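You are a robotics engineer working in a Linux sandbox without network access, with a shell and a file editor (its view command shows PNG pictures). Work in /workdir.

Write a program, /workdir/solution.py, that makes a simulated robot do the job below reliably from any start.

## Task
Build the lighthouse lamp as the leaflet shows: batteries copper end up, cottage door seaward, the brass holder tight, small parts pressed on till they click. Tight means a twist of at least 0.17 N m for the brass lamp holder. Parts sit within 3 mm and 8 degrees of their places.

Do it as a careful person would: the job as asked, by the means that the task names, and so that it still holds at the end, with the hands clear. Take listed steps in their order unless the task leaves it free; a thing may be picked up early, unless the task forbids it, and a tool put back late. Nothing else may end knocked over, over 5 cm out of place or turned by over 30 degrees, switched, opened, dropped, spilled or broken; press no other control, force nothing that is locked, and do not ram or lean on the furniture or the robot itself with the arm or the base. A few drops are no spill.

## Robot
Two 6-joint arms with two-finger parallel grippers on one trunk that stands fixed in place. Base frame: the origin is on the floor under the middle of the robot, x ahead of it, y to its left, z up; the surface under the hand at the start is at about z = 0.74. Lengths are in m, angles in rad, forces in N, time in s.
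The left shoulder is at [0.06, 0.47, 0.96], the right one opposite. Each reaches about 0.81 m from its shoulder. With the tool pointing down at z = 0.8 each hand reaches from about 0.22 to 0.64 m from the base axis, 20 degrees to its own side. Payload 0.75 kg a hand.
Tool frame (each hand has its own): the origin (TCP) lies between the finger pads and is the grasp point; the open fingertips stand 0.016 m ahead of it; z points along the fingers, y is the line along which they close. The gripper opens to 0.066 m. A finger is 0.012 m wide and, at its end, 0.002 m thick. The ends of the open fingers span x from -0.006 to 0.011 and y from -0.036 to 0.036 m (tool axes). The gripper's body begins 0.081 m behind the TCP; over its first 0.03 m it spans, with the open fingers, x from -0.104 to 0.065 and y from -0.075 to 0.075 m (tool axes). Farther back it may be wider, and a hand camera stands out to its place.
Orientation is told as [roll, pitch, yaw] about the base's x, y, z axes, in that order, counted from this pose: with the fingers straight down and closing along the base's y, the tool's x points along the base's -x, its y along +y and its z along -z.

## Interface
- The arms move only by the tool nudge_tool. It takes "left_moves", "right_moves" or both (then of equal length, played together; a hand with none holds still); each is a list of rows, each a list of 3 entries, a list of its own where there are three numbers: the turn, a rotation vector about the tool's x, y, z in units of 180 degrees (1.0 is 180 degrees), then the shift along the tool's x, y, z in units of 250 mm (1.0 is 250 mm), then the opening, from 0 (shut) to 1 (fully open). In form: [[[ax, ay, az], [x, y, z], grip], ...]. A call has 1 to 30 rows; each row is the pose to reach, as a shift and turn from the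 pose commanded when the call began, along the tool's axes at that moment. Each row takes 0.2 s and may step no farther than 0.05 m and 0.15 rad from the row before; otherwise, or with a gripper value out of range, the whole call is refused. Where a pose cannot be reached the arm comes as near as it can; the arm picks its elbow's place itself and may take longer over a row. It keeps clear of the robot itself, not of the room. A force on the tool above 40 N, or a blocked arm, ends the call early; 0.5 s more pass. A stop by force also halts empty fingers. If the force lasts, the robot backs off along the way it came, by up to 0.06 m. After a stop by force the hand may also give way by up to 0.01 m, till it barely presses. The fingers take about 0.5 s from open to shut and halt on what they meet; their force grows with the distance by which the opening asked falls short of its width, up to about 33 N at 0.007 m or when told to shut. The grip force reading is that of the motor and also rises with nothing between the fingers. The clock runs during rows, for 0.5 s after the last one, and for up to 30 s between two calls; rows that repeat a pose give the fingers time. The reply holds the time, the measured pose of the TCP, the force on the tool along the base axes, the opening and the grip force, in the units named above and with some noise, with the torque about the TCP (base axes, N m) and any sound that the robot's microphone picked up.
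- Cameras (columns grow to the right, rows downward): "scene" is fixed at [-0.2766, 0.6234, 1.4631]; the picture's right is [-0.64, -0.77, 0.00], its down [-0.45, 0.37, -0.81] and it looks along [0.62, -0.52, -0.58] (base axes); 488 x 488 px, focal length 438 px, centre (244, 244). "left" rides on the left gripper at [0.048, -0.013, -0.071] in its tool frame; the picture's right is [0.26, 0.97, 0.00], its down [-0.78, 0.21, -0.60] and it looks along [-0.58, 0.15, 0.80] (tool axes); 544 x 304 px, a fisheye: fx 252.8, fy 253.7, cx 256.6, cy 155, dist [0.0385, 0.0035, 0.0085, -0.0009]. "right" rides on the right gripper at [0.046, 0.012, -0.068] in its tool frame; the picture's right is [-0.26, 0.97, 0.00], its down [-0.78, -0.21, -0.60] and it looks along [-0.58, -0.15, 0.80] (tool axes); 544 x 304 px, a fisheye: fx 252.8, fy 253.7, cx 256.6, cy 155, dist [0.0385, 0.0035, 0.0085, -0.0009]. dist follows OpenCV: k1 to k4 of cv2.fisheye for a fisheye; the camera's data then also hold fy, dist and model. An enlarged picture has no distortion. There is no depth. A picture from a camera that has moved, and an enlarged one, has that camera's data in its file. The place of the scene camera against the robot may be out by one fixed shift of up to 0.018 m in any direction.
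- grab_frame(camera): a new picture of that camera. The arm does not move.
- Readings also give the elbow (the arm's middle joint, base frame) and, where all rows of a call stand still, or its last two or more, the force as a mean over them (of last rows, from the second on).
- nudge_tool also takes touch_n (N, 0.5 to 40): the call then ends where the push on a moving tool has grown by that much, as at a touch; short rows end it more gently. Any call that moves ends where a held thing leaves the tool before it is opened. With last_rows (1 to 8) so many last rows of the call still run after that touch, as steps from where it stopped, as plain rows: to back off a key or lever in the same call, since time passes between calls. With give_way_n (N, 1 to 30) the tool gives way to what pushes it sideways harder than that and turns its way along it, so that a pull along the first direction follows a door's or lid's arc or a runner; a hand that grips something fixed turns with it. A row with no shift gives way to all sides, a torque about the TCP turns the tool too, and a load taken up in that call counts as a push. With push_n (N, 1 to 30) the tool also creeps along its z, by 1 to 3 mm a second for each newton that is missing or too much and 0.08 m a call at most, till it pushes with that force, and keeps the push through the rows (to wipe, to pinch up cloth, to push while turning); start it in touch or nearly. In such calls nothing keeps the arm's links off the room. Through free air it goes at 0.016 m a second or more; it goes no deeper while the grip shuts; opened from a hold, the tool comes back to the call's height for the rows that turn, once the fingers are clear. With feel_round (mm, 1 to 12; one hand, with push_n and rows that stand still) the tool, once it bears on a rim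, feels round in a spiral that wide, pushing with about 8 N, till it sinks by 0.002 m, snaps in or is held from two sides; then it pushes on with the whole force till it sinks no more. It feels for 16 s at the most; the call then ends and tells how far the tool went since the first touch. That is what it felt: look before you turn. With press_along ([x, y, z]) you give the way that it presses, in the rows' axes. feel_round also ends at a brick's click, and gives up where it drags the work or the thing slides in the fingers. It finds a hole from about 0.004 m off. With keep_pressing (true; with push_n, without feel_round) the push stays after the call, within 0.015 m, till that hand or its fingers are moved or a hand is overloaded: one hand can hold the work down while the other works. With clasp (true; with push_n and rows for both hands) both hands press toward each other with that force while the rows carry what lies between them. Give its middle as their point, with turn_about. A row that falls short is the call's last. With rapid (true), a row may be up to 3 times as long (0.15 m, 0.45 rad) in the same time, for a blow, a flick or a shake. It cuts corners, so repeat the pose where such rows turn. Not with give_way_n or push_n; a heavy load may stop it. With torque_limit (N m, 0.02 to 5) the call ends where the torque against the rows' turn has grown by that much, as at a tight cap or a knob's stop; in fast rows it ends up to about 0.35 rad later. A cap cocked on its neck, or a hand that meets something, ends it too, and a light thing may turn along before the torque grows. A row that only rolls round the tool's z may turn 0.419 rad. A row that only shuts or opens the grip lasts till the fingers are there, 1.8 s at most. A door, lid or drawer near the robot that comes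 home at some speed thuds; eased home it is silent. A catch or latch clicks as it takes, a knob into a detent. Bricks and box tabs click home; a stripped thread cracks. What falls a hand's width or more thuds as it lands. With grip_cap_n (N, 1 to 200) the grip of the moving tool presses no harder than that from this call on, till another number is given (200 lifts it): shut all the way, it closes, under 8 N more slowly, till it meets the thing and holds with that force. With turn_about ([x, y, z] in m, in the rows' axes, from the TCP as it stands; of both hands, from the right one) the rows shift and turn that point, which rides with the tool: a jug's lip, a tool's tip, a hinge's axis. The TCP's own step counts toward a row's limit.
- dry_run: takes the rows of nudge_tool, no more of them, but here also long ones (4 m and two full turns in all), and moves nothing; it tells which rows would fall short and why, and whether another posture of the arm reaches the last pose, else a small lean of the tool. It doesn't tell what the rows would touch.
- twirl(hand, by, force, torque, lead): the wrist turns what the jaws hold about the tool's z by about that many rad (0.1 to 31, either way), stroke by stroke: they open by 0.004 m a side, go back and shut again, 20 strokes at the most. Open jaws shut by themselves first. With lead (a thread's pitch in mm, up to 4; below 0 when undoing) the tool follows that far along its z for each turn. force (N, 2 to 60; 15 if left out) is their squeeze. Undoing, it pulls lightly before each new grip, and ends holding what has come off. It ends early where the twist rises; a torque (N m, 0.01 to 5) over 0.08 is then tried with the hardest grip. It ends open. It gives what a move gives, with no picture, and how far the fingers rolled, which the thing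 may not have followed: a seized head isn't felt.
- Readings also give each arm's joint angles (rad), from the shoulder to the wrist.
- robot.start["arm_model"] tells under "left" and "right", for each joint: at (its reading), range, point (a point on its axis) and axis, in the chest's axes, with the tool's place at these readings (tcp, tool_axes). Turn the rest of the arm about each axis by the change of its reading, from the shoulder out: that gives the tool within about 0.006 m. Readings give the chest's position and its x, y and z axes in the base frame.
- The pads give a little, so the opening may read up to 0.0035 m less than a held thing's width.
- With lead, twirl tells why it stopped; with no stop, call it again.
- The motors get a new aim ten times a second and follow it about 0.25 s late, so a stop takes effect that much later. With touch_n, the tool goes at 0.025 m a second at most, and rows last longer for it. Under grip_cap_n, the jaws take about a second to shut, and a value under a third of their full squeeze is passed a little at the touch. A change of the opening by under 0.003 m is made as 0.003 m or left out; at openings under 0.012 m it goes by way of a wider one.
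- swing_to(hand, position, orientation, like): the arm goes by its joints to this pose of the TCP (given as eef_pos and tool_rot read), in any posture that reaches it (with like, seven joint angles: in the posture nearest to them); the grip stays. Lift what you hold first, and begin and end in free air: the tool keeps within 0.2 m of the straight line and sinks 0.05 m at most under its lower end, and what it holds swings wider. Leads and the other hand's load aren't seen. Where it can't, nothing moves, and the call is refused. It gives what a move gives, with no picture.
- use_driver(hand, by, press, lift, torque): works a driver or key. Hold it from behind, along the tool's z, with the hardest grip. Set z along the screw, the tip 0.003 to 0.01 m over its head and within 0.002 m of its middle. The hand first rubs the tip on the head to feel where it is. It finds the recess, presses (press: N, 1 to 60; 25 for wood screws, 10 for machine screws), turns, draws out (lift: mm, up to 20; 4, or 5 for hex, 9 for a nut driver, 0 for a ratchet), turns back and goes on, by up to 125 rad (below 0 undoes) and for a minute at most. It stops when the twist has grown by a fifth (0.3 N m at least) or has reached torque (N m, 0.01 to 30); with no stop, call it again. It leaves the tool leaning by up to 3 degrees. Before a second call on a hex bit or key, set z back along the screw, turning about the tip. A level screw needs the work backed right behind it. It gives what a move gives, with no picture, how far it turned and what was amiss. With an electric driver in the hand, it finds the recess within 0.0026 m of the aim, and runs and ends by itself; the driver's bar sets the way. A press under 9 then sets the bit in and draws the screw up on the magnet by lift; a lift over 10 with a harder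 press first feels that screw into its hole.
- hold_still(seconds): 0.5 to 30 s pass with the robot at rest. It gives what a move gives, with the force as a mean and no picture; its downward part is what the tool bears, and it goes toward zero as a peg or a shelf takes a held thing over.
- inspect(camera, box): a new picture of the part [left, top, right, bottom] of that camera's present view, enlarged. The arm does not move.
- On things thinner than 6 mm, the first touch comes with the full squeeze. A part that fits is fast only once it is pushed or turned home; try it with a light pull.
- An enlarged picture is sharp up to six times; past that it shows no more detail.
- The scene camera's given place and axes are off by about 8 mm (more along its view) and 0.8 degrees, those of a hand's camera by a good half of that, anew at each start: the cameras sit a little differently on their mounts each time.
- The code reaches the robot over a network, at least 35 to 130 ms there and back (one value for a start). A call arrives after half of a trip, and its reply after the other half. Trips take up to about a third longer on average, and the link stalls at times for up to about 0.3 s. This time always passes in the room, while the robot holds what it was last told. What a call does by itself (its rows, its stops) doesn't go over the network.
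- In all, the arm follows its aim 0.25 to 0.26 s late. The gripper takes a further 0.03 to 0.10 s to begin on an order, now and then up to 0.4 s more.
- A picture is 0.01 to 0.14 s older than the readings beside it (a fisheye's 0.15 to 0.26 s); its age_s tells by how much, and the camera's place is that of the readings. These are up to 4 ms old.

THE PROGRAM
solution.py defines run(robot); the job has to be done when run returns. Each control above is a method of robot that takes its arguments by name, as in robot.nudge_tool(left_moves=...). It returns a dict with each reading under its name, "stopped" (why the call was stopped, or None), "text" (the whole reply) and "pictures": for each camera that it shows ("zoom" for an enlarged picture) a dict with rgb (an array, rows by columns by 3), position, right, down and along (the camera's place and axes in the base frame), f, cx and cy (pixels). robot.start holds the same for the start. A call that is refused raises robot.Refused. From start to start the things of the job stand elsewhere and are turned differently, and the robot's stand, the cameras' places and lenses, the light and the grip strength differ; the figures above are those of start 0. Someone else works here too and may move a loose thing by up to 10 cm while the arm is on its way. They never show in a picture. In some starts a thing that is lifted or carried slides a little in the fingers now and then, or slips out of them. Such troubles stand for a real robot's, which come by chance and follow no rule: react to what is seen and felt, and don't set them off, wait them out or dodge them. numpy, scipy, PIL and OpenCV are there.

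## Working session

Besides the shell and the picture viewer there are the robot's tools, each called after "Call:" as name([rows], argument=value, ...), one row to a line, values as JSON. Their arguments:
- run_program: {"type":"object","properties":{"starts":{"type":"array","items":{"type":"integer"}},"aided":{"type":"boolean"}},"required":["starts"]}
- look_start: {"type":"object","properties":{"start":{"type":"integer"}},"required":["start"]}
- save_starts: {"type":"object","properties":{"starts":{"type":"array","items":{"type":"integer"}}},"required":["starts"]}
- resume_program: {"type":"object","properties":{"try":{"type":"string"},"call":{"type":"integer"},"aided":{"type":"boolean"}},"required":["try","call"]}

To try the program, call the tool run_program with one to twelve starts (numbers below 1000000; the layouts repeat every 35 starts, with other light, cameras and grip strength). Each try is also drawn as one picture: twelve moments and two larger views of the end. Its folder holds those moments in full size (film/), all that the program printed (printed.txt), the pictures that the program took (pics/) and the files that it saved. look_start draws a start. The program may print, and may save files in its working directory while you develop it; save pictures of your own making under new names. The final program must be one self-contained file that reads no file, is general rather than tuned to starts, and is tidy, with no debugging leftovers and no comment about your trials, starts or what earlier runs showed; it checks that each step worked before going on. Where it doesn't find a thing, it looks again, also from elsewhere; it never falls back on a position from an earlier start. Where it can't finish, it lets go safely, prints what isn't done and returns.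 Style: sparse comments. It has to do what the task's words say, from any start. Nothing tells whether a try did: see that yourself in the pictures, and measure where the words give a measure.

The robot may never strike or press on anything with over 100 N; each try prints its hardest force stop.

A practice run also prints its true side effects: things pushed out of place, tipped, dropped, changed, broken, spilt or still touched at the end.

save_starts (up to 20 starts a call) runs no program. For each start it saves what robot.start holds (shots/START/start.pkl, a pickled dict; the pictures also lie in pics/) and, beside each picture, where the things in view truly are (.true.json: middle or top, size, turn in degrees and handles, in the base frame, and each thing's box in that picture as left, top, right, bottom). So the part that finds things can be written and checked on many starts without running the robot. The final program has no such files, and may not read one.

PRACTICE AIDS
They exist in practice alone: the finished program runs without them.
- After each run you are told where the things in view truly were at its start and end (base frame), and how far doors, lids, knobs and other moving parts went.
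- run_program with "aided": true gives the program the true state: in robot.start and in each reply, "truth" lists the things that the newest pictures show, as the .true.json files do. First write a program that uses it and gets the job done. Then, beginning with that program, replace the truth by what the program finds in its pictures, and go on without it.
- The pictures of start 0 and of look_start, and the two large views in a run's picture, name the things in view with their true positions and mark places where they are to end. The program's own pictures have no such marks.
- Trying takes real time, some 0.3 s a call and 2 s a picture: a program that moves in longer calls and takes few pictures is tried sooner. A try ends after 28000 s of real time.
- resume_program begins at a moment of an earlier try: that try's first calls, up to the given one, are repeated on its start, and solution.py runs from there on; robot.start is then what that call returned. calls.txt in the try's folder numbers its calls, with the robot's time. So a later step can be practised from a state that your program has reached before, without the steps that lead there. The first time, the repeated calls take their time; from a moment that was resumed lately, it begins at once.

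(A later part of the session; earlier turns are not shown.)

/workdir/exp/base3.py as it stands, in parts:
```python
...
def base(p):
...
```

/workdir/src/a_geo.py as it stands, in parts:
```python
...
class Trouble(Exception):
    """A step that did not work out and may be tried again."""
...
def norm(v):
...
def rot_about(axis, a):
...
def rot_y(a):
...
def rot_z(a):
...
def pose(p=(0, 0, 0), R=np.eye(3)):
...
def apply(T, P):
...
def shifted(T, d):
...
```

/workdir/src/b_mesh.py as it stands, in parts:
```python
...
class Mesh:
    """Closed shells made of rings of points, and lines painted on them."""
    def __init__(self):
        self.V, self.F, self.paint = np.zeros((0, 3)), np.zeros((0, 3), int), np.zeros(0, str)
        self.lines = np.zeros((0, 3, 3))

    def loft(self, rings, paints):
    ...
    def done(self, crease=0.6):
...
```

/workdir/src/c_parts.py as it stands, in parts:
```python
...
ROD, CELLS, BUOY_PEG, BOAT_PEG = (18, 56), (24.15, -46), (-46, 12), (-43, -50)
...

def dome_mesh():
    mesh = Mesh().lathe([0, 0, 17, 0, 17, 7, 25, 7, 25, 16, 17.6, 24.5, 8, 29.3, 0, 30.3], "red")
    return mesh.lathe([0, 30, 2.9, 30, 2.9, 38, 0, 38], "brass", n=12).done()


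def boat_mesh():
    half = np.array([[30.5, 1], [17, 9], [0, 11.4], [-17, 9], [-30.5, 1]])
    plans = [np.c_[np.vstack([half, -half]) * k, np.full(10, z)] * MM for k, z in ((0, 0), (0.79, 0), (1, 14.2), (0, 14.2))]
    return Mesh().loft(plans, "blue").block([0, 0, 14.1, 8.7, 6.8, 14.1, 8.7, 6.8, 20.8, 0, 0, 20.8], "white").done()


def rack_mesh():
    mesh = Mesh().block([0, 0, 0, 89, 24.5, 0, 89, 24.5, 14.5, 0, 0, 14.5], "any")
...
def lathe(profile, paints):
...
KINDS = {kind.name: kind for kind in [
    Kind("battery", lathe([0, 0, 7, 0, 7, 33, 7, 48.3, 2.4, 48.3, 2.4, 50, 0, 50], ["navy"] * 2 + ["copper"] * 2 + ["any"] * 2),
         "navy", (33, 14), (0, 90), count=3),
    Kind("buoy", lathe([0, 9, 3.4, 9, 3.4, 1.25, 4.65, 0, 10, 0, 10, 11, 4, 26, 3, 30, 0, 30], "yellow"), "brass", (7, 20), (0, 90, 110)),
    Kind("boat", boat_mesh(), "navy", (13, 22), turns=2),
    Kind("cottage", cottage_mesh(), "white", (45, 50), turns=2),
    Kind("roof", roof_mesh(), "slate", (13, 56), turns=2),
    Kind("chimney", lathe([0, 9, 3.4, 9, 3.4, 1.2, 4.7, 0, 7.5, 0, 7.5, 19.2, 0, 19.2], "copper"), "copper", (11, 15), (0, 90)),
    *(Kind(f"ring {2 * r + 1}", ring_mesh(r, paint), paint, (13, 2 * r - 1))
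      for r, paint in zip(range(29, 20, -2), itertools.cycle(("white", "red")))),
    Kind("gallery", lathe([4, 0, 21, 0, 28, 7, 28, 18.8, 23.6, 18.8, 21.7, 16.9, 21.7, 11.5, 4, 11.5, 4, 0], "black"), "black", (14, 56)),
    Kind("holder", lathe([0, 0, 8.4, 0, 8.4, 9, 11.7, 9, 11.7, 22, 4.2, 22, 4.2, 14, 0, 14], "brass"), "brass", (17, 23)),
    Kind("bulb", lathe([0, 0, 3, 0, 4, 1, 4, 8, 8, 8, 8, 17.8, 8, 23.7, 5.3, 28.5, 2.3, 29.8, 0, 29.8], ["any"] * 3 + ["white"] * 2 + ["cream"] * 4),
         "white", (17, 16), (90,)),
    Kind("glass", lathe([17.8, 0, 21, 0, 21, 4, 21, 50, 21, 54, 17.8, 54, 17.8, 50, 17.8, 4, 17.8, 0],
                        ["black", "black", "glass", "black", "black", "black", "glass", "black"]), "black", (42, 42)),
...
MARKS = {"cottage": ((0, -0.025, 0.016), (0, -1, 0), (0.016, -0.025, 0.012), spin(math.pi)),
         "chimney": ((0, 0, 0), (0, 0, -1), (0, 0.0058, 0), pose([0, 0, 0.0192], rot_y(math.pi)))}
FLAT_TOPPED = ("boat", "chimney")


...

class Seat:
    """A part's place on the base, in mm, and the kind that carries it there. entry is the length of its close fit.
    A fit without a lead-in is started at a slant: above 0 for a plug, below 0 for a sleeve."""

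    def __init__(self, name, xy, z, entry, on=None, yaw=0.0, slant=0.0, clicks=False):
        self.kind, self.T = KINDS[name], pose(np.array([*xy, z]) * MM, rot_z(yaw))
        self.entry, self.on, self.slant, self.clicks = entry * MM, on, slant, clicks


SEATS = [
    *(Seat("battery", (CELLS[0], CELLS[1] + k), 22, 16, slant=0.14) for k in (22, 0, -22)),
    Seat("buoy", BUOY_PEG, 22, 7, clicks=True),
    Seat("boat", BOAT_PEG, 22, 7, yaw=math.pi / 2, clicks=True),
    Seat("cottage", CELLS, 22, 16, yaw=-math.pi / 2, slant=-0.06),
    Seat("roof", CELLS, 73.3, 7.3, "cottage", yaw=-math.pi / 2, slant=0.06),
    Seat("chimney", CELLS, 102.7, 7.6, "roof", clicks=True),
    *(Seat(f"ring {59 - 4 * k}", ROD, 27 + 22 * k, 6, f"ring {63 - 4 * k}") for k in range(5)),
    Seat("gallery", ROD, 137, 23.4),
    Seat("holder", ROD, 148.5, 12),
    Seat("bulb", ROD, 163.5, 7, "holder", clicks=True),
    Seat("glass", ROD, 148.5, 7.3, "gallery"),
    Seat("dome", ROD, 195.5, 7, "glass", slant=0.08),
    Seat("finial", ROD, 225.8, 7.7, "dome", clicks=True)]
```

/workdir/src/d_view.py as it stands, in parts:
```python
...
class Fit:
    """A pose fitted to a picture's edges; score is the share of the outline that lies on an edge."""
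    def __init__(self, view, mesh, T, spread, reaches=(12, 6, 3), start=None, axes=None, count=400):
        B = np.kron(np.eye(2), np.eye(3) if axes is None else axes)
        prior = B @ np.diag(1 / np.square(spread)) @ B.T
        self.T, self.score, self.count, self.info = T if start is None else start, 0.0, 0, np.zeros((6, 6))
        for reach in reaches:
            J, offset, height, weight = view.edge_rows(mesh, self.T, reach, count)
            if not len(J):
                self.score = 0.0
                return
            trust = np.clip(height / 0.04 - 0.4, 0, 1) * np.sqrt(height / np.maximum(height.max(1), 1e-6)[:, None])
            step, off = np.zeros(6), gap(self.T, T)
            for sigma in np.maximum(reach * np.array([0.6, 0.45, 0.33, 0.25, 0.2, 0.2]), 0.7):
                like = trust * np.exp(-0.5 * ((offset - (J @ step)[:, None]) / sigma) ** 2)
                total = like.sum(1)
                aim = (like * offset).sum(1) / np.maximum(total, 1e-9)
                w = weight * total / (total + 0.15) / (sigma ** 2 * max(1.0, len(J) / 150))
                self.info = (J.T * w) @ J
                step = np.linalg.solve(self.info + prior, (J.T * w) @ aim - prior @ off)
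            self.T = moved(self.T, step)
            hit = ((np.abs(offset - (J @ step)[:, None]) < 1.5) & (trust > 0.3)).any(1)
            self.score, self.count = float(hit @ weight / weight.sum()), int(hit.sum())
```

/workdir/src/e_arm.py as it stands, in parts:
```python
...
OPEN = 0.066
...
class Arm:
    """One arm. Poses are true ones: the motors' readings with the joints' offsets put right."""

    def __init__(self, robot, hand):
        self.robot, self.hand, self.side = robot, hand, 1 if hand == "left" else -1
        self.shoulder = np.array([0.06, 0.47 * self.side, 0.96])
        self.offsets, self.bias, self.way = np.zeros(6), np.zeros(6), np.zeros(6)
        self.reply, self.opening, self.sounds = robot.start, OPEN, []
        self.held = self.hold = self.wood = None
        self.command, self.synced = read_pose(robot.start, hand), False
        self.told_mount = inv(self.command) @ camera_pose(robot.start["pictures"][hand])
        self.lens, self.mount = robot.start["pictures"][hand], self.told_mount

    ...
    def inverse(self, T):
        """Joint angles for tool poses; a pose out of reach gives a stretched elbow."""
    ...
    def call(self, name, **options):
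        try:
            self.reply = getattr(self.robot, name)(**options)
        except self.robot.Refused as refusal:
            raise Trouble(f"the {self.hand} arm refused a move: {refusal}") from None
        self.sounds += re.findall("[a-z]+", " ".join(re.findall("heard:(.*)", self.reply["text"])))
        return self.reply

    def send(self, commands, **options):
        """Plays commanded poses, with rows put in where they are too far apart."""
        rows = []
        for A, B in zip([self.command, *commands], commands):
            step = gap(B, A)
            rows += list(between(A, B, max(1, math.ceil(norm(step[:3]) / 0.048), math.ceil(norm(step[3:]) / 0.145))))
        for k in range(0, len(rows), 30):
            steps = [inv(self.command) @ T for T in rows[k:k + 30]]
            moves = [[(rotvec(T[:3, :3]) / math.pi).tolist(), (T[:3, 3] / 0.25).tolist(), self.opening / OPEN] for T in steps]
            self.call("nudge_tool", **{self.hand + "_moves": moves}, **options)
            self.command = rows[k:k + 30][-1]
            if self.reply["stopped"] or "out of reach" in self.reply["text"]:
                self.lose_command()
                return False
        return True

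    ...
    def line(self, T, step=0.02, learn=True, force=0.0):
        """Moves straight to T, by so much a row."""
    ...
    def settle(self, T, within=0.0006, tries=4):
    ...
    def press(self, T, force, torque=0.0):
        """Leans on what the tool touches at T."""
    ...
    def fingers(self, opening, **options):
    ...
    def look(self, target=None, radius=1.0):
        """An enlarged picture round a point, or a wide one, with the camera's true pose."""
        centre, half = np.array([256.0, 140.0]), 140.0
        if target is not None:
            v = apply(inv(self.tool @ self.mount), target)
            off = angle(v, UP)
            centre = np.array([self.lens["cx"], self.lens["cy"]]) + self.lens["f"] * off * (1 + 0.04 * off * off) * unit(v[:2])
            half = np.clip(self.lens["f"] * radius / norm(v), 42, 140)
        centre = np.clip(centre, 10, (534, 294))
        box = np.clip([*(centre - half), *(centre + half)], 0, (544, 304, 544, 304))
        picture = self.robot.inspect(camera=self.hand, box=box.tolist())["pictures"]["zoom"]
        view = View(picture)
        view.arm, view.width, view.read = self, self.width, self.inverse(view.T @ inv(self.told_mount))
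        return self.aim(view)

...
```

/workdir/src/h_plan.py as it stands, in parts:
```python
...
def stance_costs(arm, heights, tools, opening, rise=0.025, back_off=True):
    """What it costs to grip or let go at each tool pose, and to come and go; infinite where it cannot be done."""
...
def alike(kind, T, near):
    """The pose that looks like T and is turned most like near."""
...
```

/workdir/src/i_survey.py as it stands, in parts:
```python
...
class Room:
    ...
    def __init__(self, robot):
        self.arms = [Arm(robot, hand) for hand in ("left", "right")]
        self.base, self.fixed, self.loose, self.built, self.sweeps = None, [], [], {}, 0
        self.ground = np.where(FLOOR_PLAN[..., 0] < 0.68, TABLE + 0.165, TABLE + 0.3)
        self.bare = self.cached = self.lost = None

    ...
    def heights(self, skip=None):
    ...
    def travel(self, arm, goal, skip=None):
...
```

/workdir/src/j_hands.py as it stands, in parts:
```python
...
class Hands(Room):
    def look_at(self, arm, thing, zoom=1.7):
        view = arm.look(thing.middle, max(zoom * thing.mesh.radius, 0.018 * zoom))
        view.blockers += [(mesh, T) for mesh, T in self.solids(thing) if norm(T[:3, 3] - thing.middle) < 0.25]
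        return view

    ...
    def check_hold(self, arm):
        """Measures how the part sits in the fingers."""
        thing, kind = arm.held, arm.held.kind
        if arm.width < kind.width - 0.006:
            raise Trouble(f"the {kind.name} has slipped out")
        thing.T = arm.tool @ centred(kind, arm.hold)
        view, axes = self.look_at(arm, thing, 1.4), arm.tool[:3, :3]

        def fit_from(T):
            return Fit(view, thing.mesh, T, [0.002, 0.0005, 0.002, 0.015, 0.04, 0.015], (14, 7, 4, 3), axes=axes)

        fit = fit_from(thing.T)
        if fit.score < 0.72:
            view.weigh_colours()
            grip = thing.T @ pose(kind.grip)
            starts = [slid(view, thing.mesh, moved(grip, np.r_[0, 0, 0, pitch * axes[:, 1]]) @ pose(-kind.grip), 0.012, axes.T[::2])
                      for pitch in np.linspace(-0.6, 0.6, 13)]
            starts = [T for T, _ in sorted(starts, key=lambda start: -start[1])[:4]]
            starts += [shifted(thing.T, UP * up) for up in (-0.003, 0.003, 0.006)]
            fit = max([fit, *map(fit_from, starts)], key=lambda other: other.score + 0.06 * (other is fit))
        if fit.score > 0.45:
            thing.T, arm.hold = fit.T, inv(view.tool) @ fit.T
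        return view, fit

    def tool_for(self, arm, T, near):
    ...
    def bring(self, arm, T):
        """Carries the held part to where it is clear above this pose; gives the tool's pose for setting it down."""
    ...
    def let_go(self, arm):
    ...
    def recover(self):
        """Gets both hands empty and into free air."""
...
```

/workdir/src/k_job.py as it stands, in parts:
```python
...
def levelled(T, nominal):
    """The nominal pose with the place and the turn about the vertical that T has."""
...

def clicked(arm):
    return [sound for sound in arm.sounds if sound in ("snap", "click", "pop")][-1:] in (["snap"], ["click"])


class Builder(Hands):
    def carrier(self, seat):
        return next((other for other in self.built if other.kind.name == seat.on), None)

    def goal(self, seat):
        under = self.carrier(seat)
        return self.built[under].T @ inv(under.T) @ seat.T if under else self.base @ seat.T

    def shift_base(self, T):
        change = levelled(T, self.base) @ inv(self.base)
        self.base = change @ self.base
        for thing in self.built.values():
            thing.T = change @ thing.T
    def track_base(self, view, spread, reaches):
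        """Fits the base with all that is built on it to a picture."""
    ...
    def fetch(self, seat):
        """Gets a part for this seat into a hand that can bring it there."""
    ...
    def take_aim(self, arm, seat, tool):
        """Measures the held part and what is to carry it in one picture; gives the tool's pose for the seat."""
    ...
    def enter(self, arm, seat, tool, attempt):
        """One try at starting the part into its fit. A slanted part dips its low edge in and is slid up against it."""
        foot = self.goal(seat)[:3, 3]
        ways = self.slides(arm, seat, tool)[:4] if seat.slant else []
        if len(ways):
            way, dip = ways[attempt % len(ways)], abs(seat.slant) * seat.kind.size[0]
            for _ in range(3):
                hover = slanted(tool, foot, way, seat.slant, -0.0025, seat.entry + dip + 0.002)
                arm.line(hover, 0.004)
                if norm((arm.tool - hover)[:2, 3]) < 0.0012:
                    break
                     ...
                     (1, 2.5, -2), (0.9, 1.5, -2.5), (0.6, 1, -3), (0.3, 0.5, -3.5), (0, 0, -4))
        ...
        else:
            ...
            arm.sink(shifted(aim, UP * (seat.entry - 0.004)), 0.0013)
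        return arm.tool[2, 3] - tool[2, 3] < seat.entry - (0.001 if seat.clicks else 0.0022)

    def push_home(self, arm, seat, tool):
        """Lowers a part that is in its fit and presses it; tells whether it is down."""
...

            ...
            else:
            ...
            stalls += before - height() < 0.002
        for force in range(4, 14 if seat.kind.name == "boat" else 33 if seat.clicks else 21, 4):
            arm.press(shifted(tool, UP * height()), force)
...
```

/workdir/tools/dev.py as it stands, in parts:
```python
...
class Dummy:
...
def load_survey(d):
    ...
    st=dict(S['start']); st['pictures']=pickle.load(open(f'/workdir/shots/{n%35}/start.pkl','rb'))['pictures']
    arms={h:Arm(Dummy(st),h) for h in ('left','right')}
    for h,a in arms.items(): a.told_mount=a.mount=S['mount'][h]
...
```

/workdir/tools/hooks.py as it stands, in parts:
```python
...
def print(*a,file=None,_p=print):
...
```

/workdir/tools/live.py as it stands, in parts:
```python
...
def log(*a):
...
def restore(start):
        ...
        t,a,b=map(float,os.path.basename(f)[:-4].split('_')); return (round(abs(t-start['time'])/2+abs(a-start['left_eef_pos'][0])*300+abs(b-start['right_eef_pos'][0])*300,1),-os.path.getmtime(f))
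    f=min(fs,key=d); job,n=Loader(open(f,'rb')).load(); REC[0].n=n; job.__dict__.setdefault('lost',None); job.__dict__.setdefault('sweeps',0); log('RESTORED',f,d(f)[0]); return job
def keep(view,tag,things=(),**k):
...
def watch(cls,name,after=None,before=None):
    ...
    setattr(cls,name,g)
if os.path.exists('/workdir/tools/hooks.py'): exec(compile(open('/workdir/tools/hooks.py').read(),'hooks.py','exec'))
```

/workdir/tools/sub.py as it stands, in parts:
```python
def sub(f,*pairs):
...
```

View /workdir/v/g.png

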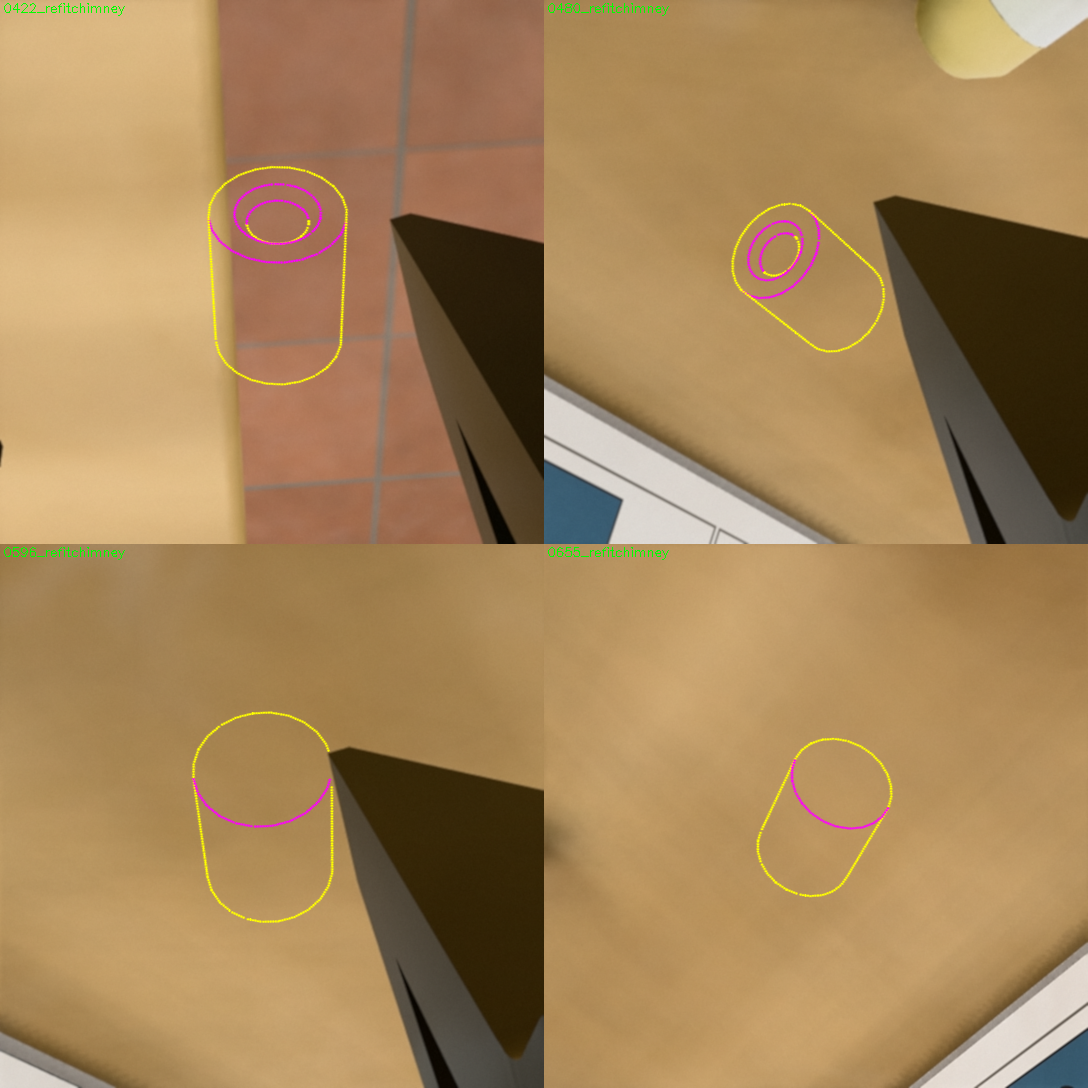

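```bash
cd /workdir && cat > /tmp/e3.py <<'E'
import sys; sys.path.insert(0,'/workdir/tools')
from sub import sub
sub('c_parts.py',
'0, 7.5, 0, 7.5, 19.2, 0, 19.2]','0, 7.5, 0, 7.5, 18, 6.5, 20, 0, 20]','pose([0, 0, 0.0192]','pose([0, 0, 0.02]',
('def dome_mesh():','def boat_mesh'),'''def dome_mesh():
    mesh = Mesh().lathe([0, 0, 15.5, 0, 17.3, 2, 17.3, 7, 25.1, 7, 25.1, 16, 17, 25, 6.8, 30, 0, 30], "red")
    return mesh.lathe([0, 29.9, 3, 29.9, 3, 37.2, 2.2, 38, 0, 38], "brass", n=12).done()


def holder_mesh():
    mesh = lathe([3, 0, 9, 0, 9, 9, 11.8, 9, 11.8, 22, 5.6, 22, 4.4, 20.8, 4.4, 13, 3, 13, 3, 0], "brass")
    mesh.rough = 0.0004
    return mesh


''',
'lathe([0, 0, 8.4, 0, 8.4, 9, 11.7, 9, 11.7, 22, 4.2, 22, 4.2, 14, 0, 14], "brass"), "brass", (17, 23))','holder_mesh(), "brass", (16, 24))',
'[4, 0, 21, 0, 28, 7, 28, 18.8, 23.6, 18.8, 21.7, 16.9, 21.7, 11.5, 4, 11.5, 4, 0]','[4, 0, 21.3, 0, 28.1, 7, 28.1, 19, 23.5, 19, 21.7, 17, 21.7, 12, 4, 12, 4, 0]',
'[17.8, 0, 21, 0, 21, 4, 21, 50, 21, 54, 17.8','[17.8, 0, 21.1, 0, 21.1, 4, 21.1, 50, 21.1, 54, 17.8',
'FLAT_TOPPED = ("boat", "chimney")\n','',
('class Seat:',None),'''class Seat:
    """A part's place on the base, in mm, and the kind that carries it there. entry is the length of its close fit.
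    A fit without a lead-in is started at a slant: above 0 for a plug, below 0 for a sleeve.
    For a part that clicks, crown is the opening at which the fingertips bear on its top, and the height of that."""

    def __init__(self, name, xy, z, entry, on=None, yaw=0.0, slant=0.0, crown=None):
        self.kind, self.T = KINDS[name], pose(np.array([*xy, z]) * MM, rot_z(yaw))
        self.entry, self.on, self.slant, self.crown = entry * MM, on, slant, crown


SEATS = [
    *(Seat("battery", (CELLS[0], CELLS[1] + k), 22, 16, slant=0.14) for k in (22, 0, -22)),
    Seat("buoy", BUOY_PEG, 22, 7, crown=(9, 24.7)),
    Seat("boat", BOAT_PEG, 22, 7, yaw=math.pi / 2, crown=(5, 20.8)),
    Seat("cottage", CELLS, 22, 16, yaw=-math.pi / 2, slant=-0.06),
    Seat("roof", CELLS, 73.3, 7.3, "cottage", yaw=-math.pi / 2, slant=0.06),
    Seat("chimney", CELLS, 102.7, 7.6, "roof", crown=(5, 20)),
    *(Seat(f"ring {59 - 4 * k}", ROD, 27 + 22 * k, 6, f"ring {63 - 4 * k}") for k in range(5)),
    Seat("gallery", ROD, 137, 23.4),
    Seat("holder", ROD, 149, 11.4),
    Seat("bulb", ROD, 163, 8, "holder", crown=(10, 28.6)),
    Seat("glass", ROD, 149, 7, "gallery"),
    Seat("dome", ROD, 196, 7, "glass"),
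    Seat("finial", ROD, 226, 8, "dome", crown=(6, 18))]


''')
sub('b_mesh.py','''        self.lines = np.zeros((0, 3, 3))
''','''        self.lines, self.rough = np.zeros((0, 3, 3)), 0.00015
''')
sub('d_view.py',
'''        for reach in reaches:
            J, offset, height, weight = view''','''        fine = max(0.7, 0.5 * mesh.rough * view.f / norm(apply(T, mesh.middle) - view.T[:3, 3]))
        for reach in np.maximum(reaches, 3 * fine):
            J, offset, height, weight = view''',
'0.2, 0.2]), 0.7):','0.2, 0.2]), fine):','< 1.5) & (trust','< 2.2 * fine) & (trust')
sub('e_arm.py','def __init__(self, robot, hand):','def __init__(self, robot, hand, sounds):',
'robot.start, OPEN, []','robot.start, OPEN, sounds',
('        try:\n            self.reply','    def send('),'''        try:
            reply = getattr(self.robot, name)(**options)
        except self.robot.Refused as refusal:
            raise Trouble(f"the {self.hand} arm refused a move: {refusal}") from None
        self.sounds.extend(re.findall("[a-z]+", " ".join(re.findall("heard:(.*)", reply["text"]))))
        if name != "inspect":
            self.reply = reply
        return reply

''',
'self.robot.inspect(camera','self.call("inspect", camera')
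sub('i_survey.py','''        self.arms = [Arm(robot, hand) for''','''        self.sounds = []
        self.arms = [Arm(robot, hand, self.sounds) for''')
sub('j_hands.py','0.018 * zoom))','0.035))',
('        def fit_from(T):','        if fit.score < 0.72'),'''        def fit_from(T, reaches=(14, 7, 4, 3)):
            return Fit(view, thing.mesh, T, [0.002, 0.0005, 0.002, 0.015, 0.04, 0.015], reaches, axes=axes)

        still = Fit(view, thing.mesh, thing.T, [0.0005, 0.0003, 0.0005, 0.01, 0.01, 0.01], (4, 3), axes=axes)
        fit = max(still, fit_from(thing.T), key=lambda other: other.score + 0.02 * (other is still))
''',
'def fit_from(T, reaches=(14, 7, 4, 3)):','def fit_from(T):','0.015], reaches, axes','0.015], (14, 7, 4, 3), axes')
sub('k_job.py',
('def clicked(arm):','    def carrier'),'''class Builder(Hands):
    def clicked(self):
        return [sound for sound in self.sounds if sound in ("snap", "click", "pop")][-1:] in (["snap"], ["click"])

''',
'(0.001 if seat.clicks else 0.0022)','(0.001 if seat.crown else 0.0022)',
('        for force in range(4, 14',None),'''        for force in (4, 8, 12):
            arm.press(shifted(tool, UP * height()), force)
            if self.clicked() or height() < (0.001 if force > 4 and not seat.crown else -0.002):
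                break
        arm.press(arm.tool, 1)
        self.check_hold(arm)
        return self.clicked() or arm.held.T[2, 3] - self.goal(seat)[2, 3] < (0.0045 if seat.crown else 0.0022)

    def insert(self, arm, seat):
        tool, rise = self.bring(arm, self.goal(seat))
        self.track_base(arm.look(self.base[:3, 3], 1.0), 0.004, (16, 8, 4, 3))
        tool = self.tool_for(arm, self.goal(seat), tool)
        self.sounds.clear()
        if rise > seat.entry + 0.03:
            arm.line(shifted(tool, UP * (rise - 0.006)), 0.006)
        for attempt in range(8):
            arm.line(shifted(tool, UP * (seat.entry + 0.012)), 0.012)
            tool = self.take_aim(arm, seat, tool)
            if self.enter(arm, seat, tool, attempt) and self.push_home(arm, seat, tool):
                return self.leave(arm, seat, rise)
        raise Trouble(f"the {seat.kind.name} does not go in")

    def leave(self, arm, seat, rise):
        tool = arm.tool
        self.built[seat] = thing = self.let_go(arm)
        view = self.look_at(arm, thing)
        fit = Fit(view, thing.mesh, thing.T, [0.002] * 3 + [0.02] * 3, (16, 8, 4, 3))
        thing.T = levelled(alike(thing.kind, fit.T, self.goal(seat)), self.goal(seat))
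        arm.line(shifted(tool, UP * rise), 0.015)
        return view, fit

    def stance_over(self, thing, point, opening):
        """The arm and tool pose with the fingertips at a point of a part, as upright as can be and with their edges level."""
        turns = np.radians(np.arange(0, 360, 15))
        leans = np.array([rot_about(0, side) @ rot_y(ahead) for side in np.radians(np.arange(-50, 51, 5)) for ahead in (-0.2, -0.1, 0, 0.1, 0.2)])
        tools = pose(point, rot_z(turns)[:, None] @ leans @ DOWN_TOOL).reshape(-1, 4, 4) @ pose([-0.004, 0, -0.0161])
        costs = np.array([stance_costs(arm, self.heights(thing), tools, opening, 0.025, False) for arm in self.arms]) + 20 * tools[:, 2, 0] ** 2
        if not np.isfinite(costs.min()):
            raise Trouble(f"the top of the {thing.kind.name} is out of reach")
        k, best = np.unravel_index(costs.argmin(), costs.shape)
        return self.arms[k], tools[best]

    def press_top(self, seat):
        """Presses a part that stands on its peg home with the fingertips."""
        thing, (opening, height) = self.built[seat], np.array(seat.crown) * MM
        arm, tool = self.stance_over(thing, apply(thing.T, UP * height), opening)
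        arm.opening = 0.03
        self.travel(arm, arm.inverse(shifted(tool, UP * 0.025)))
        fit = Fit(self.look_at(arm, thing), thing.mesh, shifted(thing.T, UP * 0.002), [0.001, 0.001, 0.002, 0.01, 0.01, 0.01], (24, 12, 6, 3))
        if fit.score < 0.55:
            self.lost = self.built.pop(seat).middle
            raise Trouble(f"the {seat.kind.name} is not on its peg")
        tool = shifted(tool, (fit.T[:3, 3] - thing.T[:3, 3]) * (1, 1, 0) + UP * 0.002)
        arm.fingers(opening)
        arm.line(shifted(tool, UP * 0.009), 0.006)
        arm.settle(shifted(tool, UP * 0.008), 0.001, 2)
        arm.line(shifted(tool, -UP * 0.001), 0.0015, force=1.5)
        for force in range(6, 35, 4):
            off = arm.tool[:3, 3] - tool[:3, 3]
            if self.clicked() or norm(off[:2]) > 0.005 or not arm.press(shifted(tool, UP * off[2]), force):
                break
        arm.press(arm.tool, 1)
        arm.line(shifted(tool, UP * 0.025), 0.008, learn=False)
        if not self.clicked():
            raise Trouble(f"the {seat.kind.name} has not clicked")

    def fill(self, seat):
        for attempt in range(10):
            try:
                if attempt:
                    self.recover()
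                if seat not in self.built:
                    self.insert(self.fetch(seat), seat)
                if seat.crown and not self.clicked():
                    self.press_top(seat)
                return True
            except Trouble as trouble:
                print(f"Trying again: {trouble}.")
        return False
''')
sub('/workdir/tools/live.py',"job.__dict__.setdefault('sweeps',0);","job.__dict__.setdefault('sweeps',0); job.sounds=job.arms[1].sounds=job.arms[0].sounds;")
sub('/workdir/tools/dev.py',"Arm(Dummy(st),h)","Arm(Dummy(st),h,[])")
open('/workdir/tools/hooks.py','a').write('''
watch(Builder,'stance_over',lambda r,pre,s,th,*a:log('  OVER',r[0].hand,r[1][2,:3].round(2)))
''')
E
python3 /tmp/e3.py && cp tools/main.py solution.py && python3 -c "
import sys; sys.path.insert(0,'tools'); import live"
```

```text
(no output)
```

Call:
resume_program(try="027_start5", call=316)

```text
start 5: the program ran to its end; ended at 960 s after 239 calls; force stops 0; side effects: none; picture: runs/030_start5/film.png
truly, at the start (base frame, m): tower ring middle [0.578, 0.216, 0.754], turned -131.0 degrees; tower ring middle [0.378, 0.156, 0.754], turned -157.0 degrees; tower ring middle [0.583, 0.453, 0.754], turned 66.0 degrees; tower ring middle [0.587, 0.07, 0.754], turned 157.0 degrees; tower ring middle [0.41, 0.391, 0.754], turned -137.0 degrees; night light battery middle [0.609, -0.176, 0.765], turned 6.0 degrees; night light battery middle [0.624, -0.037, 0.765], turned -112.0 degrees; night light battery middle [0.491, -0.137, 0.765], turned 5.0 degrees; lighthouse gallery middle [0.419, 0.28, 0.749], turned -107.0 degrees; lantern glass middle [0.577, 0.358, 0.767], turned 84.0 degrees; lantern dome middle [0.279, 0.259, 0.759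], turned -160.0 degrees; toy cottage middle [0.312, -0.139, 0.769], turned 87.0 degrees; cottage roof middle [0.534, -0.438, 0.758], turned 163.0 degrees; brass lamp holder middle [0.356, -0.051, 0.751], turned 97.0 degrees; night light bulb middle [0.578, -0.062, 0.748], turned 15.0 degrees; brass finial middle [0.25, 0.052, 0.747], turned 131.0 degrees
truly, at the end (base frame, m): tower ring middle [0.477, 0.056, 0.782], turned 101.0 degrees; tower ring middle [0.476, 0.055, 0.804], turned 74.0 degrees; tower ring middle [0.476, 0.056, 0.826], turned 35.0 degrees; tower ring middle [0.476, 0.057, 0.848], turned -117.0 degrees; tower ring middle [0.477, 0.057, 0.87], turned 68.0 degrees; lighthouse gallery middle [0.477, 0.056, 0.887], turned 4.0 degrees; lantern glass middle [0.577, 0.358, 0.767], turned 84.0 degrees; lantern dome middle [0.279, 0.259, 0.759], turned -160.0 degrees; toy cottage middle [0.484, -0.046, 0.791], turned -90.0 degrees; cottage roof middle [0.485, -0.045, 0.832], turned -90.0 degrees; brass lamp holder middle [0.356, -0.051, 0.751], turned 97.0 degrees; night light bulb middle [0.578, -0.062, 0.748], turned 15.0 degrees; brass finial middle [0.25, 0.052, 0.747], turned 131.0 degrees; toy buoy middle [0.414, 0.011, 0.777], turned 100.0 degrees; chimney pot middle [0.485, -0.045, 0.853], turned -92.0 degrees; toy boat middle [0.417, -0.051, 0.772], turned -89.0 degrees
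Trying again: the chimney has not clicked.
Trying again: the chimney has not clicked.
```

```bash
cd /workdir && cat runs/030*/log.txt | cut -c1-130 | grep -v "line z" | head -150
```

```text
316 RESTORED /workdir/runs/027_start5/ck/539.3_0.251_0.488.pkl 0.1
318   refit chimney True 0.98 [1.1, 2.1, -0.5] [-0.1, -0.6, -0.2]
318   ends [73.7335 74.2416]
318 PLAN chimney [428.0, -378.0, 747.0] 90 right lean -30 halt None 0.1s
320   refit chimney True 1.0 [0.7, 0.8, 0.5] [-0.0, -0.1, 0.0]
326   hold 0.95 139 w 14.1 [0.7, 0.1, 0.8] [-0.1, 0.4, 0.3] at [3.8, 0.1, 12.8] lean -30
328   hold 0.84 124 w 14.1 [0.1, 0.0, -0.1] [-0.0, -0.4, 0.4] at [3.9, 0.1, 12.7] lean 60
329   base 0.95 99 [0.3, 0.1, 0.3] [-0.0, -0.2, -0.0]
331   hold 0.82 121 w 14.1 [-0.1, -0.0, 0.2] [-0.2, 0.3, -0.1] at [3.8, 0.1, 12.9] lean 60
331   base 0.84 30 [0.0, -0.4, 0.3] [0.0, -0.2, 0.2]
333     sink z 127.0 err [-0.4, 1.1, -0.9] [-0.1, -0.0, 0.1] [-1.0, -1.0, 1.0]
333   ENTER 0 True [-0.4, 1.1, 2.7] [-0.1, -0.0, 0.1] [-1.0, -1.0, 1.0]
334     press 4 z 126.1 err [-0.3, 0.8, -1.5] [-0.2, -0.1, 0.3] [2.0, 1.0, 6.0] w 14.1
335     press 8 z 124.6 err [-0.3, 0.7, -0.1] [-0.2, -0.0, -0.1] [0.0, 0.0, 12.0] w 14.1
336     press 12 z 124.4 err [-0.3, 0.6, 0.0] [-0.2, -0.4, 0.1] [2.0, 1.0, 15.0] w 14.1
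337     press 1 z 124.5 err [0.1, 0.1, 0.1] [0.0, 0.2, -0.1] [-0.0, -0.0, 3.0] w 14.1
338   hold 0.96 141 w 14.1 [0.1, -0.0, -0.1] [0.1, 0.5, 0.4] at [3.9, 0.1, 12.8] lean 60
338   HOME True 1.5 []
341   SEATED chimney 0.96 [-1.5, 1.1, 1.4] [-0.0, -0.5, -0.0] []
341   OVER right [ 0.    0.17 -0.98]
349     press 6 z 140.5 err [-0.7, 0.6, -0.1] [-0.1, -0.0, -0.1] [1.0, 2.0, 12.0] w 4.0
350     press 10 z 140.4 err [-1.8, -0.4, -0.7] [-0.3, 0.1, -0.1] [0.0, 0.0, 13.0] w 4.2
351     press 14 z 139.6 err [-2.1, -0.6, -0.0] [-0.4, 0.3, -0.1] [-2.0, -2.0, 17.0] w 3.8
352     press 18 z 139.6 err [-2.0, -0.6, 0.0] [-0.2, 0.3, -0.1] [-3.0, -2.0, 20.0] w 3.8
353     press 22 z 139.6 err [-2.1, -0.7, 0.1] [-0.4, 0.5, -0.1] [-4.0, -4.0, 22.0] w 3.6
354     press 26 z 139.7 err [-1.9, -0.7, -0.1] [-0.2, 0.5, -0.1] [-1.0, -1.0, 27.0] w 3.6
355     press 30 z 139.6 err [-1.6, -0.4, -0.1] [-0.3, 0.3, -0.2] [-1.0, -1.0, 33.0] w 3.6
356     press 34 z 139.5 err [-1.7, -0.5, -0.0] [-0.3, 0.2, -0.3] [1.0, 1.0, 37.0] w 3.4
357     press 1 z 139.5 err [0.3, 0.4, 1.6] [0.0, 0.2, 0.1] [-5.0, -5.0, -0.0] w 4.2
358 PRINT Trying again: the chimney has not clicked.
358   OVER right [ 0.    0.17 -0.98]
366     press 6 z 140.4 err [-1.0, -0.0, 0.2] [-0.2, 0.0, -0.1] [-2.0, -3.0, 9.0] w 4.2
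367     press 10 z 140.5 err [-1.4, -0.4, -0.3] [-0.3, 0.3, -0.1] [-0.0, -0.0, 12.0] w 4.2
368     press 14 z 140.2 err [-1.9, -1.1, -0.6] [-0.4, 0.3, -0.1] [2.0, 2.0, 18.0] w 4.2
369     press 18 z 139.6 err [-2.0, -1.1, 0.0] [-0.4, 0.3, -0.1] [-0.0, -0.0, 21.0] w 4.0
370     press 22 z 139.6 err [-1.9, -1.2, 0.1] [-0.3, 0.4, -0.1] [-2.0, -1.0, 25.0] w 3.8
371     press 26 z 139.7 err [-2.0, -1.3, -0.1] [-0.4, 0.4, -0.1] [-2.0, -2.0, 27.0] w 3.8
372     press 30 z 139.6 err [-1.8, -1.2, 0.0] [-0.4, 0.3, -0.2] [-1.0, -1.0, 31.0] w 3.6
373     press 34 z 139.6 err [-2.0, -1.6, -0.0] [-0.4, 0.5, -0.2] [-2.0, -2.0, 34.0] w 3.4
374     press 1 z 139.6 err [0.2, 0.3, 0.9] [-0.0, 0.0, -0.1] [-3.0, -3.0, 2.0] w 4.2
375 PRINT Trying again: the chimney has not clicked.
375   OVER right [ 0.    0.17 -0.98]
383     press 6 z 140.7 err [-0.5, -0.2, -0.1] [-0.2, 0.1, -0.0] [-4.0, -3.0, 9.0] w 4.6
384     press 10 z 140.6 err [-0.8, -0.7, -0.3] [-0.1, 0.2, -0.1] [-0.0, 1.0, 14.0] w 4.6
385     press 14 z 140.3 err [-1.5, -1.0, -0.7] [-0.4, 0.4, -0.1] [-1.0, -1.0, 18.0] w 4.8
386     press 18 z 139.6 err [-1.7, -1.0, 0.1] [-0.5, 0.5, -0.1] [-5.0, -5.0, 20.0] w 4.4
387     press 22 z 139.7 err [-1.5, -1.0, -0.1] [-0.4, 0.4, -0.2] [-4.0, -5.0, 25.0] w 4.6
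388     press 26 z 139.6 err [-1.6, -1.2, -0.0] [-0.5, 0.5, -0.2] [-4.0, -4.0, 29.0] w 4.4
389    REPLY nudge_tool None heard: snap
389     press 30 z 139.6 err [-1.1, -1.4, -0.4] [-0.4, 0.2, -0.3] [2.0, 2.0, 35.0] w 4.2
390     press 1 z 139.2 err [-0.1, 0.4, 0.3] [0.2, -0.0, 0.0] [0.0, 1.0, 5.0] w 4.2
392 CHECKPOINT 8  t 670.4
392 PLAN ring 59 [579.0, 225.0, 754.0] 0 left lean 45 halt None 0.3s
395   refit ring 59 True 0.89 [-0.3, -0.5, 0.1] [-0.1, -0.2, -0.0]
402   hold 0.96 571 w 55.6 [0.3, -0.1, 1.0] [0.1, 0.2, -0.1] at [4.0, -0.1, 10.0] lean 45
405   hold 0.96 560 w 55.6 [0.1, -0.0, -0.0] [0.1, 0.0, 0.1] at [4.0, -0.2, 10.0] lean 45
406   base 0.79 190 [0.1, 2.0, 0.5] [-0.1, -0.0, 0.0]
409   hold 0.94 546 w 55.6 [0.0, -0.0, -0.0] [0.0, 0.0, -0.0] at [4.0, -0.2, 10.0] lean 45
409   base 0.7 136 [-0.2, -0.5, 0.4] [-0.1, 0.0, 0.1]
413     sink z 51.9 err [1.7, -0.0, -1.5] [0.1, -0.2, 0.1] [-2.0, 1.0, 3.0]
413   ENTER 0 True [1.7, -0.0, 0.5] [0.1, -0.2, 0.1] [-2.0, 1.0, 3.0]
414     press 4 z 50.4 err [1.6, 0.1, -0.1] [-0.1, -0.1, 0.1] [3.0, -2.0, 8.0] w 55.4
415     press 8 z 50.3 err [1.7, 0.1, -0.2] [-0.0, -0.3, 0.7] [5.0, -4.0, 11.0] w 55.2
416     press 1 z 50.1 err [-0.3, 0.2, -0.0] [-0.0, 0.2, -0.0] [3.0, -1.0, 4.0] w 55.2
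417   hold 0.98 563 w 55.2 [-0.4, 0.1, 0.2] [0.1, 0.1, -0.1] at [3.6, -0.1, 10.2] lean 45
417   HOME True 1.4 []
420   SEATED ring 59 0.98 [0.4, -0.8, 1.4] [-0.1, -0.1, 0.0] []
421 CHECKPOINT 9  t 727.0
421 PLAN ring 55 [380.0, 161.0, 753.0] 0 left lean 37 halt None 0.5s
424   refit ring 55 True 0.97 [-0.4, -0.4, 1.3] [0.0, -0.3, -0.0]
431   hold 0.97 573 w 51.2 [-0.2, -0.1, 0.8] [-0.2, 0.1, 0.1] at [4.6, -0.1, 13.2] lean 38
433   hold 0.95 557 w 51.2 [0.0, 0.0, -0.0] [-0.1, -0.1, -0.0] at [4.6, -0.1, 13.2] lean 38
434   base 0.8 227 [0.0, 0.0, 0.7] [0.2, -0.1, -0.2]
437   hold 0.96 546 w 51.2 [0.0, -0.0, -0.0] [-0.1, -0.1, -0.1] at [4.6, -0.1, 13.1] lean 38
437   base 0.78 143 [-0.2, 0.0, 0.6] [0.3, -0.1, -0.1]
439     sink z 77.2 err [0.1, 1.8, -1.4] [-0.0, 0.4, 0.3] [1.0, -0.0, 3.0]
439   ENTER 0 True [0.1, 1.8, 0.6] [-0.0, 0.4, 0.3] [1.0, -0.0, 3.0]
440     press 4 z 75.7 err [0.4, 1.8, -0.1] [-0.1, 0.3, 0.5] [2.0, -1.0, 11.0] w 51.0
441     press 8 z 75.7 err [0.4, 1.9, -0.1] [0.1, 0.3, 0.7] [-1.0, 1.0, 14.0] w 51.0
442     press 1 z 75.6 err [0.1, -0.2, 0.1] [-0.0, -0.0, 0.1] [1.0, 1.0, 7.0] w 51.0
443   hold 0.97 554 w 51.0 [-0.3, -0.0, 0.4] [-0.0, 0.0, 0.6] at [4.3, -0.1, 13.6] lean 38
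443   HOME True 1.4 []
446   SEATED ring 55 0.98 [-0.6, -0.5, 1.4] [-0.1, -0.1, 0.0] []
447 CHECKPOINT 10  t 776.9
447 PLAN ring 51 [582.0, 461.0, 754.0] 1 left lean 30 halt None 0.3s
449   refit ring 51 True 0.89 [-0.4, 0.6, 0.8] [-0.2, -0.6, 0.0]
455   hold 0.95 552 w 46.0 [0.5, -0.2, 0.4] [0.2, 0.1, -0.1] at [5.6, -0.2, 12.9] lean 30
457   hold 0.96 562 w 46.0 [0.0, 0.0, 0.0] [-0.0, 0.0, 0.1] at [5.6, -0.2, 12.9] lean 30
458   base 0.85 241 [-0.0, -0.0, 0.7] [0.1, -0.1, 0.1]
461   hold 0.93 517 w 46.0 [0.0, -0.0, -0.0] [0.1, -0.0, 0.1] at [5.6, -0.2, 12.8] lean 30
461   base 0.82 123 [0.1, 0.4, 0.5] [0.3, -0.1, -0.0]
465     sink z 99.9 err [0.4, 0.9, -1.1] [0.0, 0.0, 0.1] [1.0, -1.0, 4.0]
465   ENTER 0 True [0.4, 0.9, 0.9] [0.0, 0.0, 0.1] [1.0, -1.0, 4.0]
466     press 4 z 98.8 err [0.4, 0.8, 0.0] [0.0, -0.1, 0.1] [1.0, -0.0, 9.0] w 46.0
467     press 8 z 98.8 err [0.5, 0.8, -0.1] [0.0, -0.1, 0.1] [3.0, -2.0, 13.0] w 46.0
468     press 1 z 98.7 err [-0.0, -0.1, 0.1] [-0.0, -0.0, 0.2] [2.0, -1.0, 6.0] w 46.0
469   hold 0.92 508 w 46.0 [-0.0, 0.0, 0.0] [-0.1, 0.2, -0.1] at [5.6, -0.2, 12.8] lean 30
469   HOME True 1.2 []
472   SEATED ring 51 0.93 [-1.5, -0.9, 1.5] [-0.0, -0.0, -0.0] []
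473 CHECKPOINT 11  t 820.5
473 PLAN ring 47 [591.0, 78.0, 753.0] 0 left lean 38 halt None 0.2s
475   refit ring 47 True 0.96 [-1.0, 1.1, 1.9] [-0.1, 0.1, -0.0]
482   hold 0.96 555 w 43.9 [0.3, -0.2, -0.1] [-0.4, 0.2, 0.1] at [2.3, -0.2, 11.2] lean 37
484   hold 0.98 575 w 43.9 [0.0, -0.0, 0.0] [0.0, 0.1, 0.0] at [2.3, -0.2, 11.3] lean 38
485   base 0.69 67 [1.3, -1.0, 0.5] [0.2, -0.0, 1.9]
488   hold 0.97 549 w 43.9 [0.0, 0.0, -0.0] [-0.1, -0.0, -0.1] at [2.3, -0.2, 11.3] lean 38
488   base 0.87 24 [-0.2, 0.0, 1.1] [0.2, 0.0, -0.0]
491     sink z 118.3 err [0.1, 0.3, -1.4] [0.1, 0.1, 0.0] [-0.0, -1.0, 7.0]
491   ENTER 0 True [0.1, 0.3, 0.6] [0.1, 0.1, 0.0] [-0.0, -1.0, 7.0]
492     press 4 z 116.9 err [0.3, 0.2, -0.2] [-0.1, -0.1, -0.1] [-0.0, -2.0, 12.0] w 43.7
493     press 8 z 116.7 err [0.1, 0.3, -0.1] [-0.3, -0.1, 0.4] [1.0, -3.0, 11.0] w 43.7
494     press 1 z 116.6 err [-0.1, -0.0, 0.1] [-0.1, -0.0, -0.2] [2.0, -2.0, 6.0] w 43.7
495   hold 0.97 543 w 43.7 [-0.6, 0.1, 0.5] [-0.2, 0.2, 0.2] at [1.8, -0.1, 11.7] lean 38
495   HOME True 1.1 []
498   SEATED ring 47 0.97 [-1.8, -0.6, 1.2] [-0.0, 0.1, -0.0] []
499 CHECKPOINT 12  t 864.4
499 PLAN ring 43 [409.0, 397.0, 755.0] 0 left lean 8 halt None 0.5s
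501   refit ring 43 True 0.87 [1.2, -0.5, -0.0] [-0.5, -0.2, 0.0]
507   hold 0.92 615 w 39.1 [2.3, -0.3, 0.1] [-0.2, 0.2, 0.1] at [6.2, -0.3, 9.9] lean 7
509   hold 0.93 608 w 39.1 [0.1, 0.0, 0.0] [0.0, 0.1, 0.2] at [6.2, -0.3, 9.9] lean 7
510   base 0.82 272 [-2.1, 0.3, -0.2] [-0.1, 0.3, -1.8]
513   hold 0.95 628 w 39.1 [0.0, -0.0, -0.0] [0.0, 0.0, 0.4] at [6.2, -0.3, 9.8] lean 7
513   base 0.7 53 [0.6, 0.2, -1.2] [-0.1, 0.1, -0.3]
518     sink z 140.6 err [-0.1, 0.2, -0.7] [0.1, -0.1, -0.1] [4.0, -3.0, 7.0]
518   ENTER 0 True [-0.1, 0.2, 1.3] [0.1, -0.1, -0.1] [4.0, -3.0, 7.0]
519     press 4 z 139.8 err [-0.2, 0.2, -0.1] [0.1, -0.2, -0.1] [1.0, -1.0, 8.0] w 38.9
520     press 8 z 139.7 err [-0.2, 0.3, 0.0] [0.0, -0.2, -0.1] [3.0, -2.0, 13.0] w 38.9
521     press 12 z 139.7 err [-0.4, 0.5, -0.1] [-0.1, -0.2, -0.1] [1.0, 0.0, 14.0] w 38.9
522     press 1 z 139.6 err [-0.0, -0.1, 0.2] [-0.1, 0.1, -0.0] [4.0, -4.0, 7.0] w 39.1
523   hold 0.94 588 w 39.1 [-0.0, 0.0, -0.0] [0.0, 0.5, 0.3] at [6.2, -0.3, 9.8] lean 8
523   HOME True 1.5 []
526   SEATED ring 43 0.93 [-1.8, 1.0, 1.6] [0.1, 0.1, 0.0] []
527 CHECKPOINT 13  t 913.1
527 PLAN gallery [419.0, 286.0, 750.0] 0 left lean 7 halt None 0.5s
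529   refit gallery True 0.89 [1.1, 0.1, 0.3] [-0.2, 0.2, -0.0]
536   hold 0.97 837 w 53.6 [2.8, -0.2, 0.1] [-0.0, 0.2, 0.3] at [6.5, -0.2, 5.8] lean 8
538   hold 0.97 843 w 53.6 [0.0, 0.0, -0.0] [0.0, 0.0, 0.3] at [6.5, -0.2, 5.8] lean 8
539   base 0.78 205 [-0.6, -0.1, -0.4] [-0.1, 0.2, 0.3]
541   hold 0.97 838 w 53.6 [-0.0, 0.0, 0.0] [0.0, 0.0, 0.3] at [6.5, -0.2, 5.8] lean 8
541   base 0.59 58 [0.3, 0.3, -1.0] [0.1, 0.3, -0.6]
546     sink z 177.0 err [-1.8, 0.7, -8.4] [0.6, 0.7, 0.1] [2.0, -2.0, 0.0]
546   ENTER 0 True [-1.8, 0.7, 11.0] [0.6, 0.7, 0.1] [2.0, -2.0, 0.0]
548     press 4 z 162.1 err [-1.1, 0.6, -3.7] [0.2, 0.1, 0.1] [3.0, -3.0, 8.0] w 53.6
549     press 8 z 158.4 err [-1.0, 0.6, -0.1] [0.2, -0.0, 0.1] [1.0, -1.0, 14.0] w 53.6
550     press 1 z 158.3 err [-0.1, -0.0, 0.1] [-0.1, -0.1, -0.0] [3.0, -3.0, 7.0] w 53.6
551   hold 0.97 834 w 53.6 [-0.0, 0.0, -0.0] [0.0, 0.1, 0.3] at [6.5, -0.2, 5.7] lean 8
551   HOME True 1.2 []
554   SEATED gallery 0.97 [-1.3, -0.2, 1.2] [0.0, -0.2, -0.0] []
555 CHECKPOINT 14  t 960.1
```

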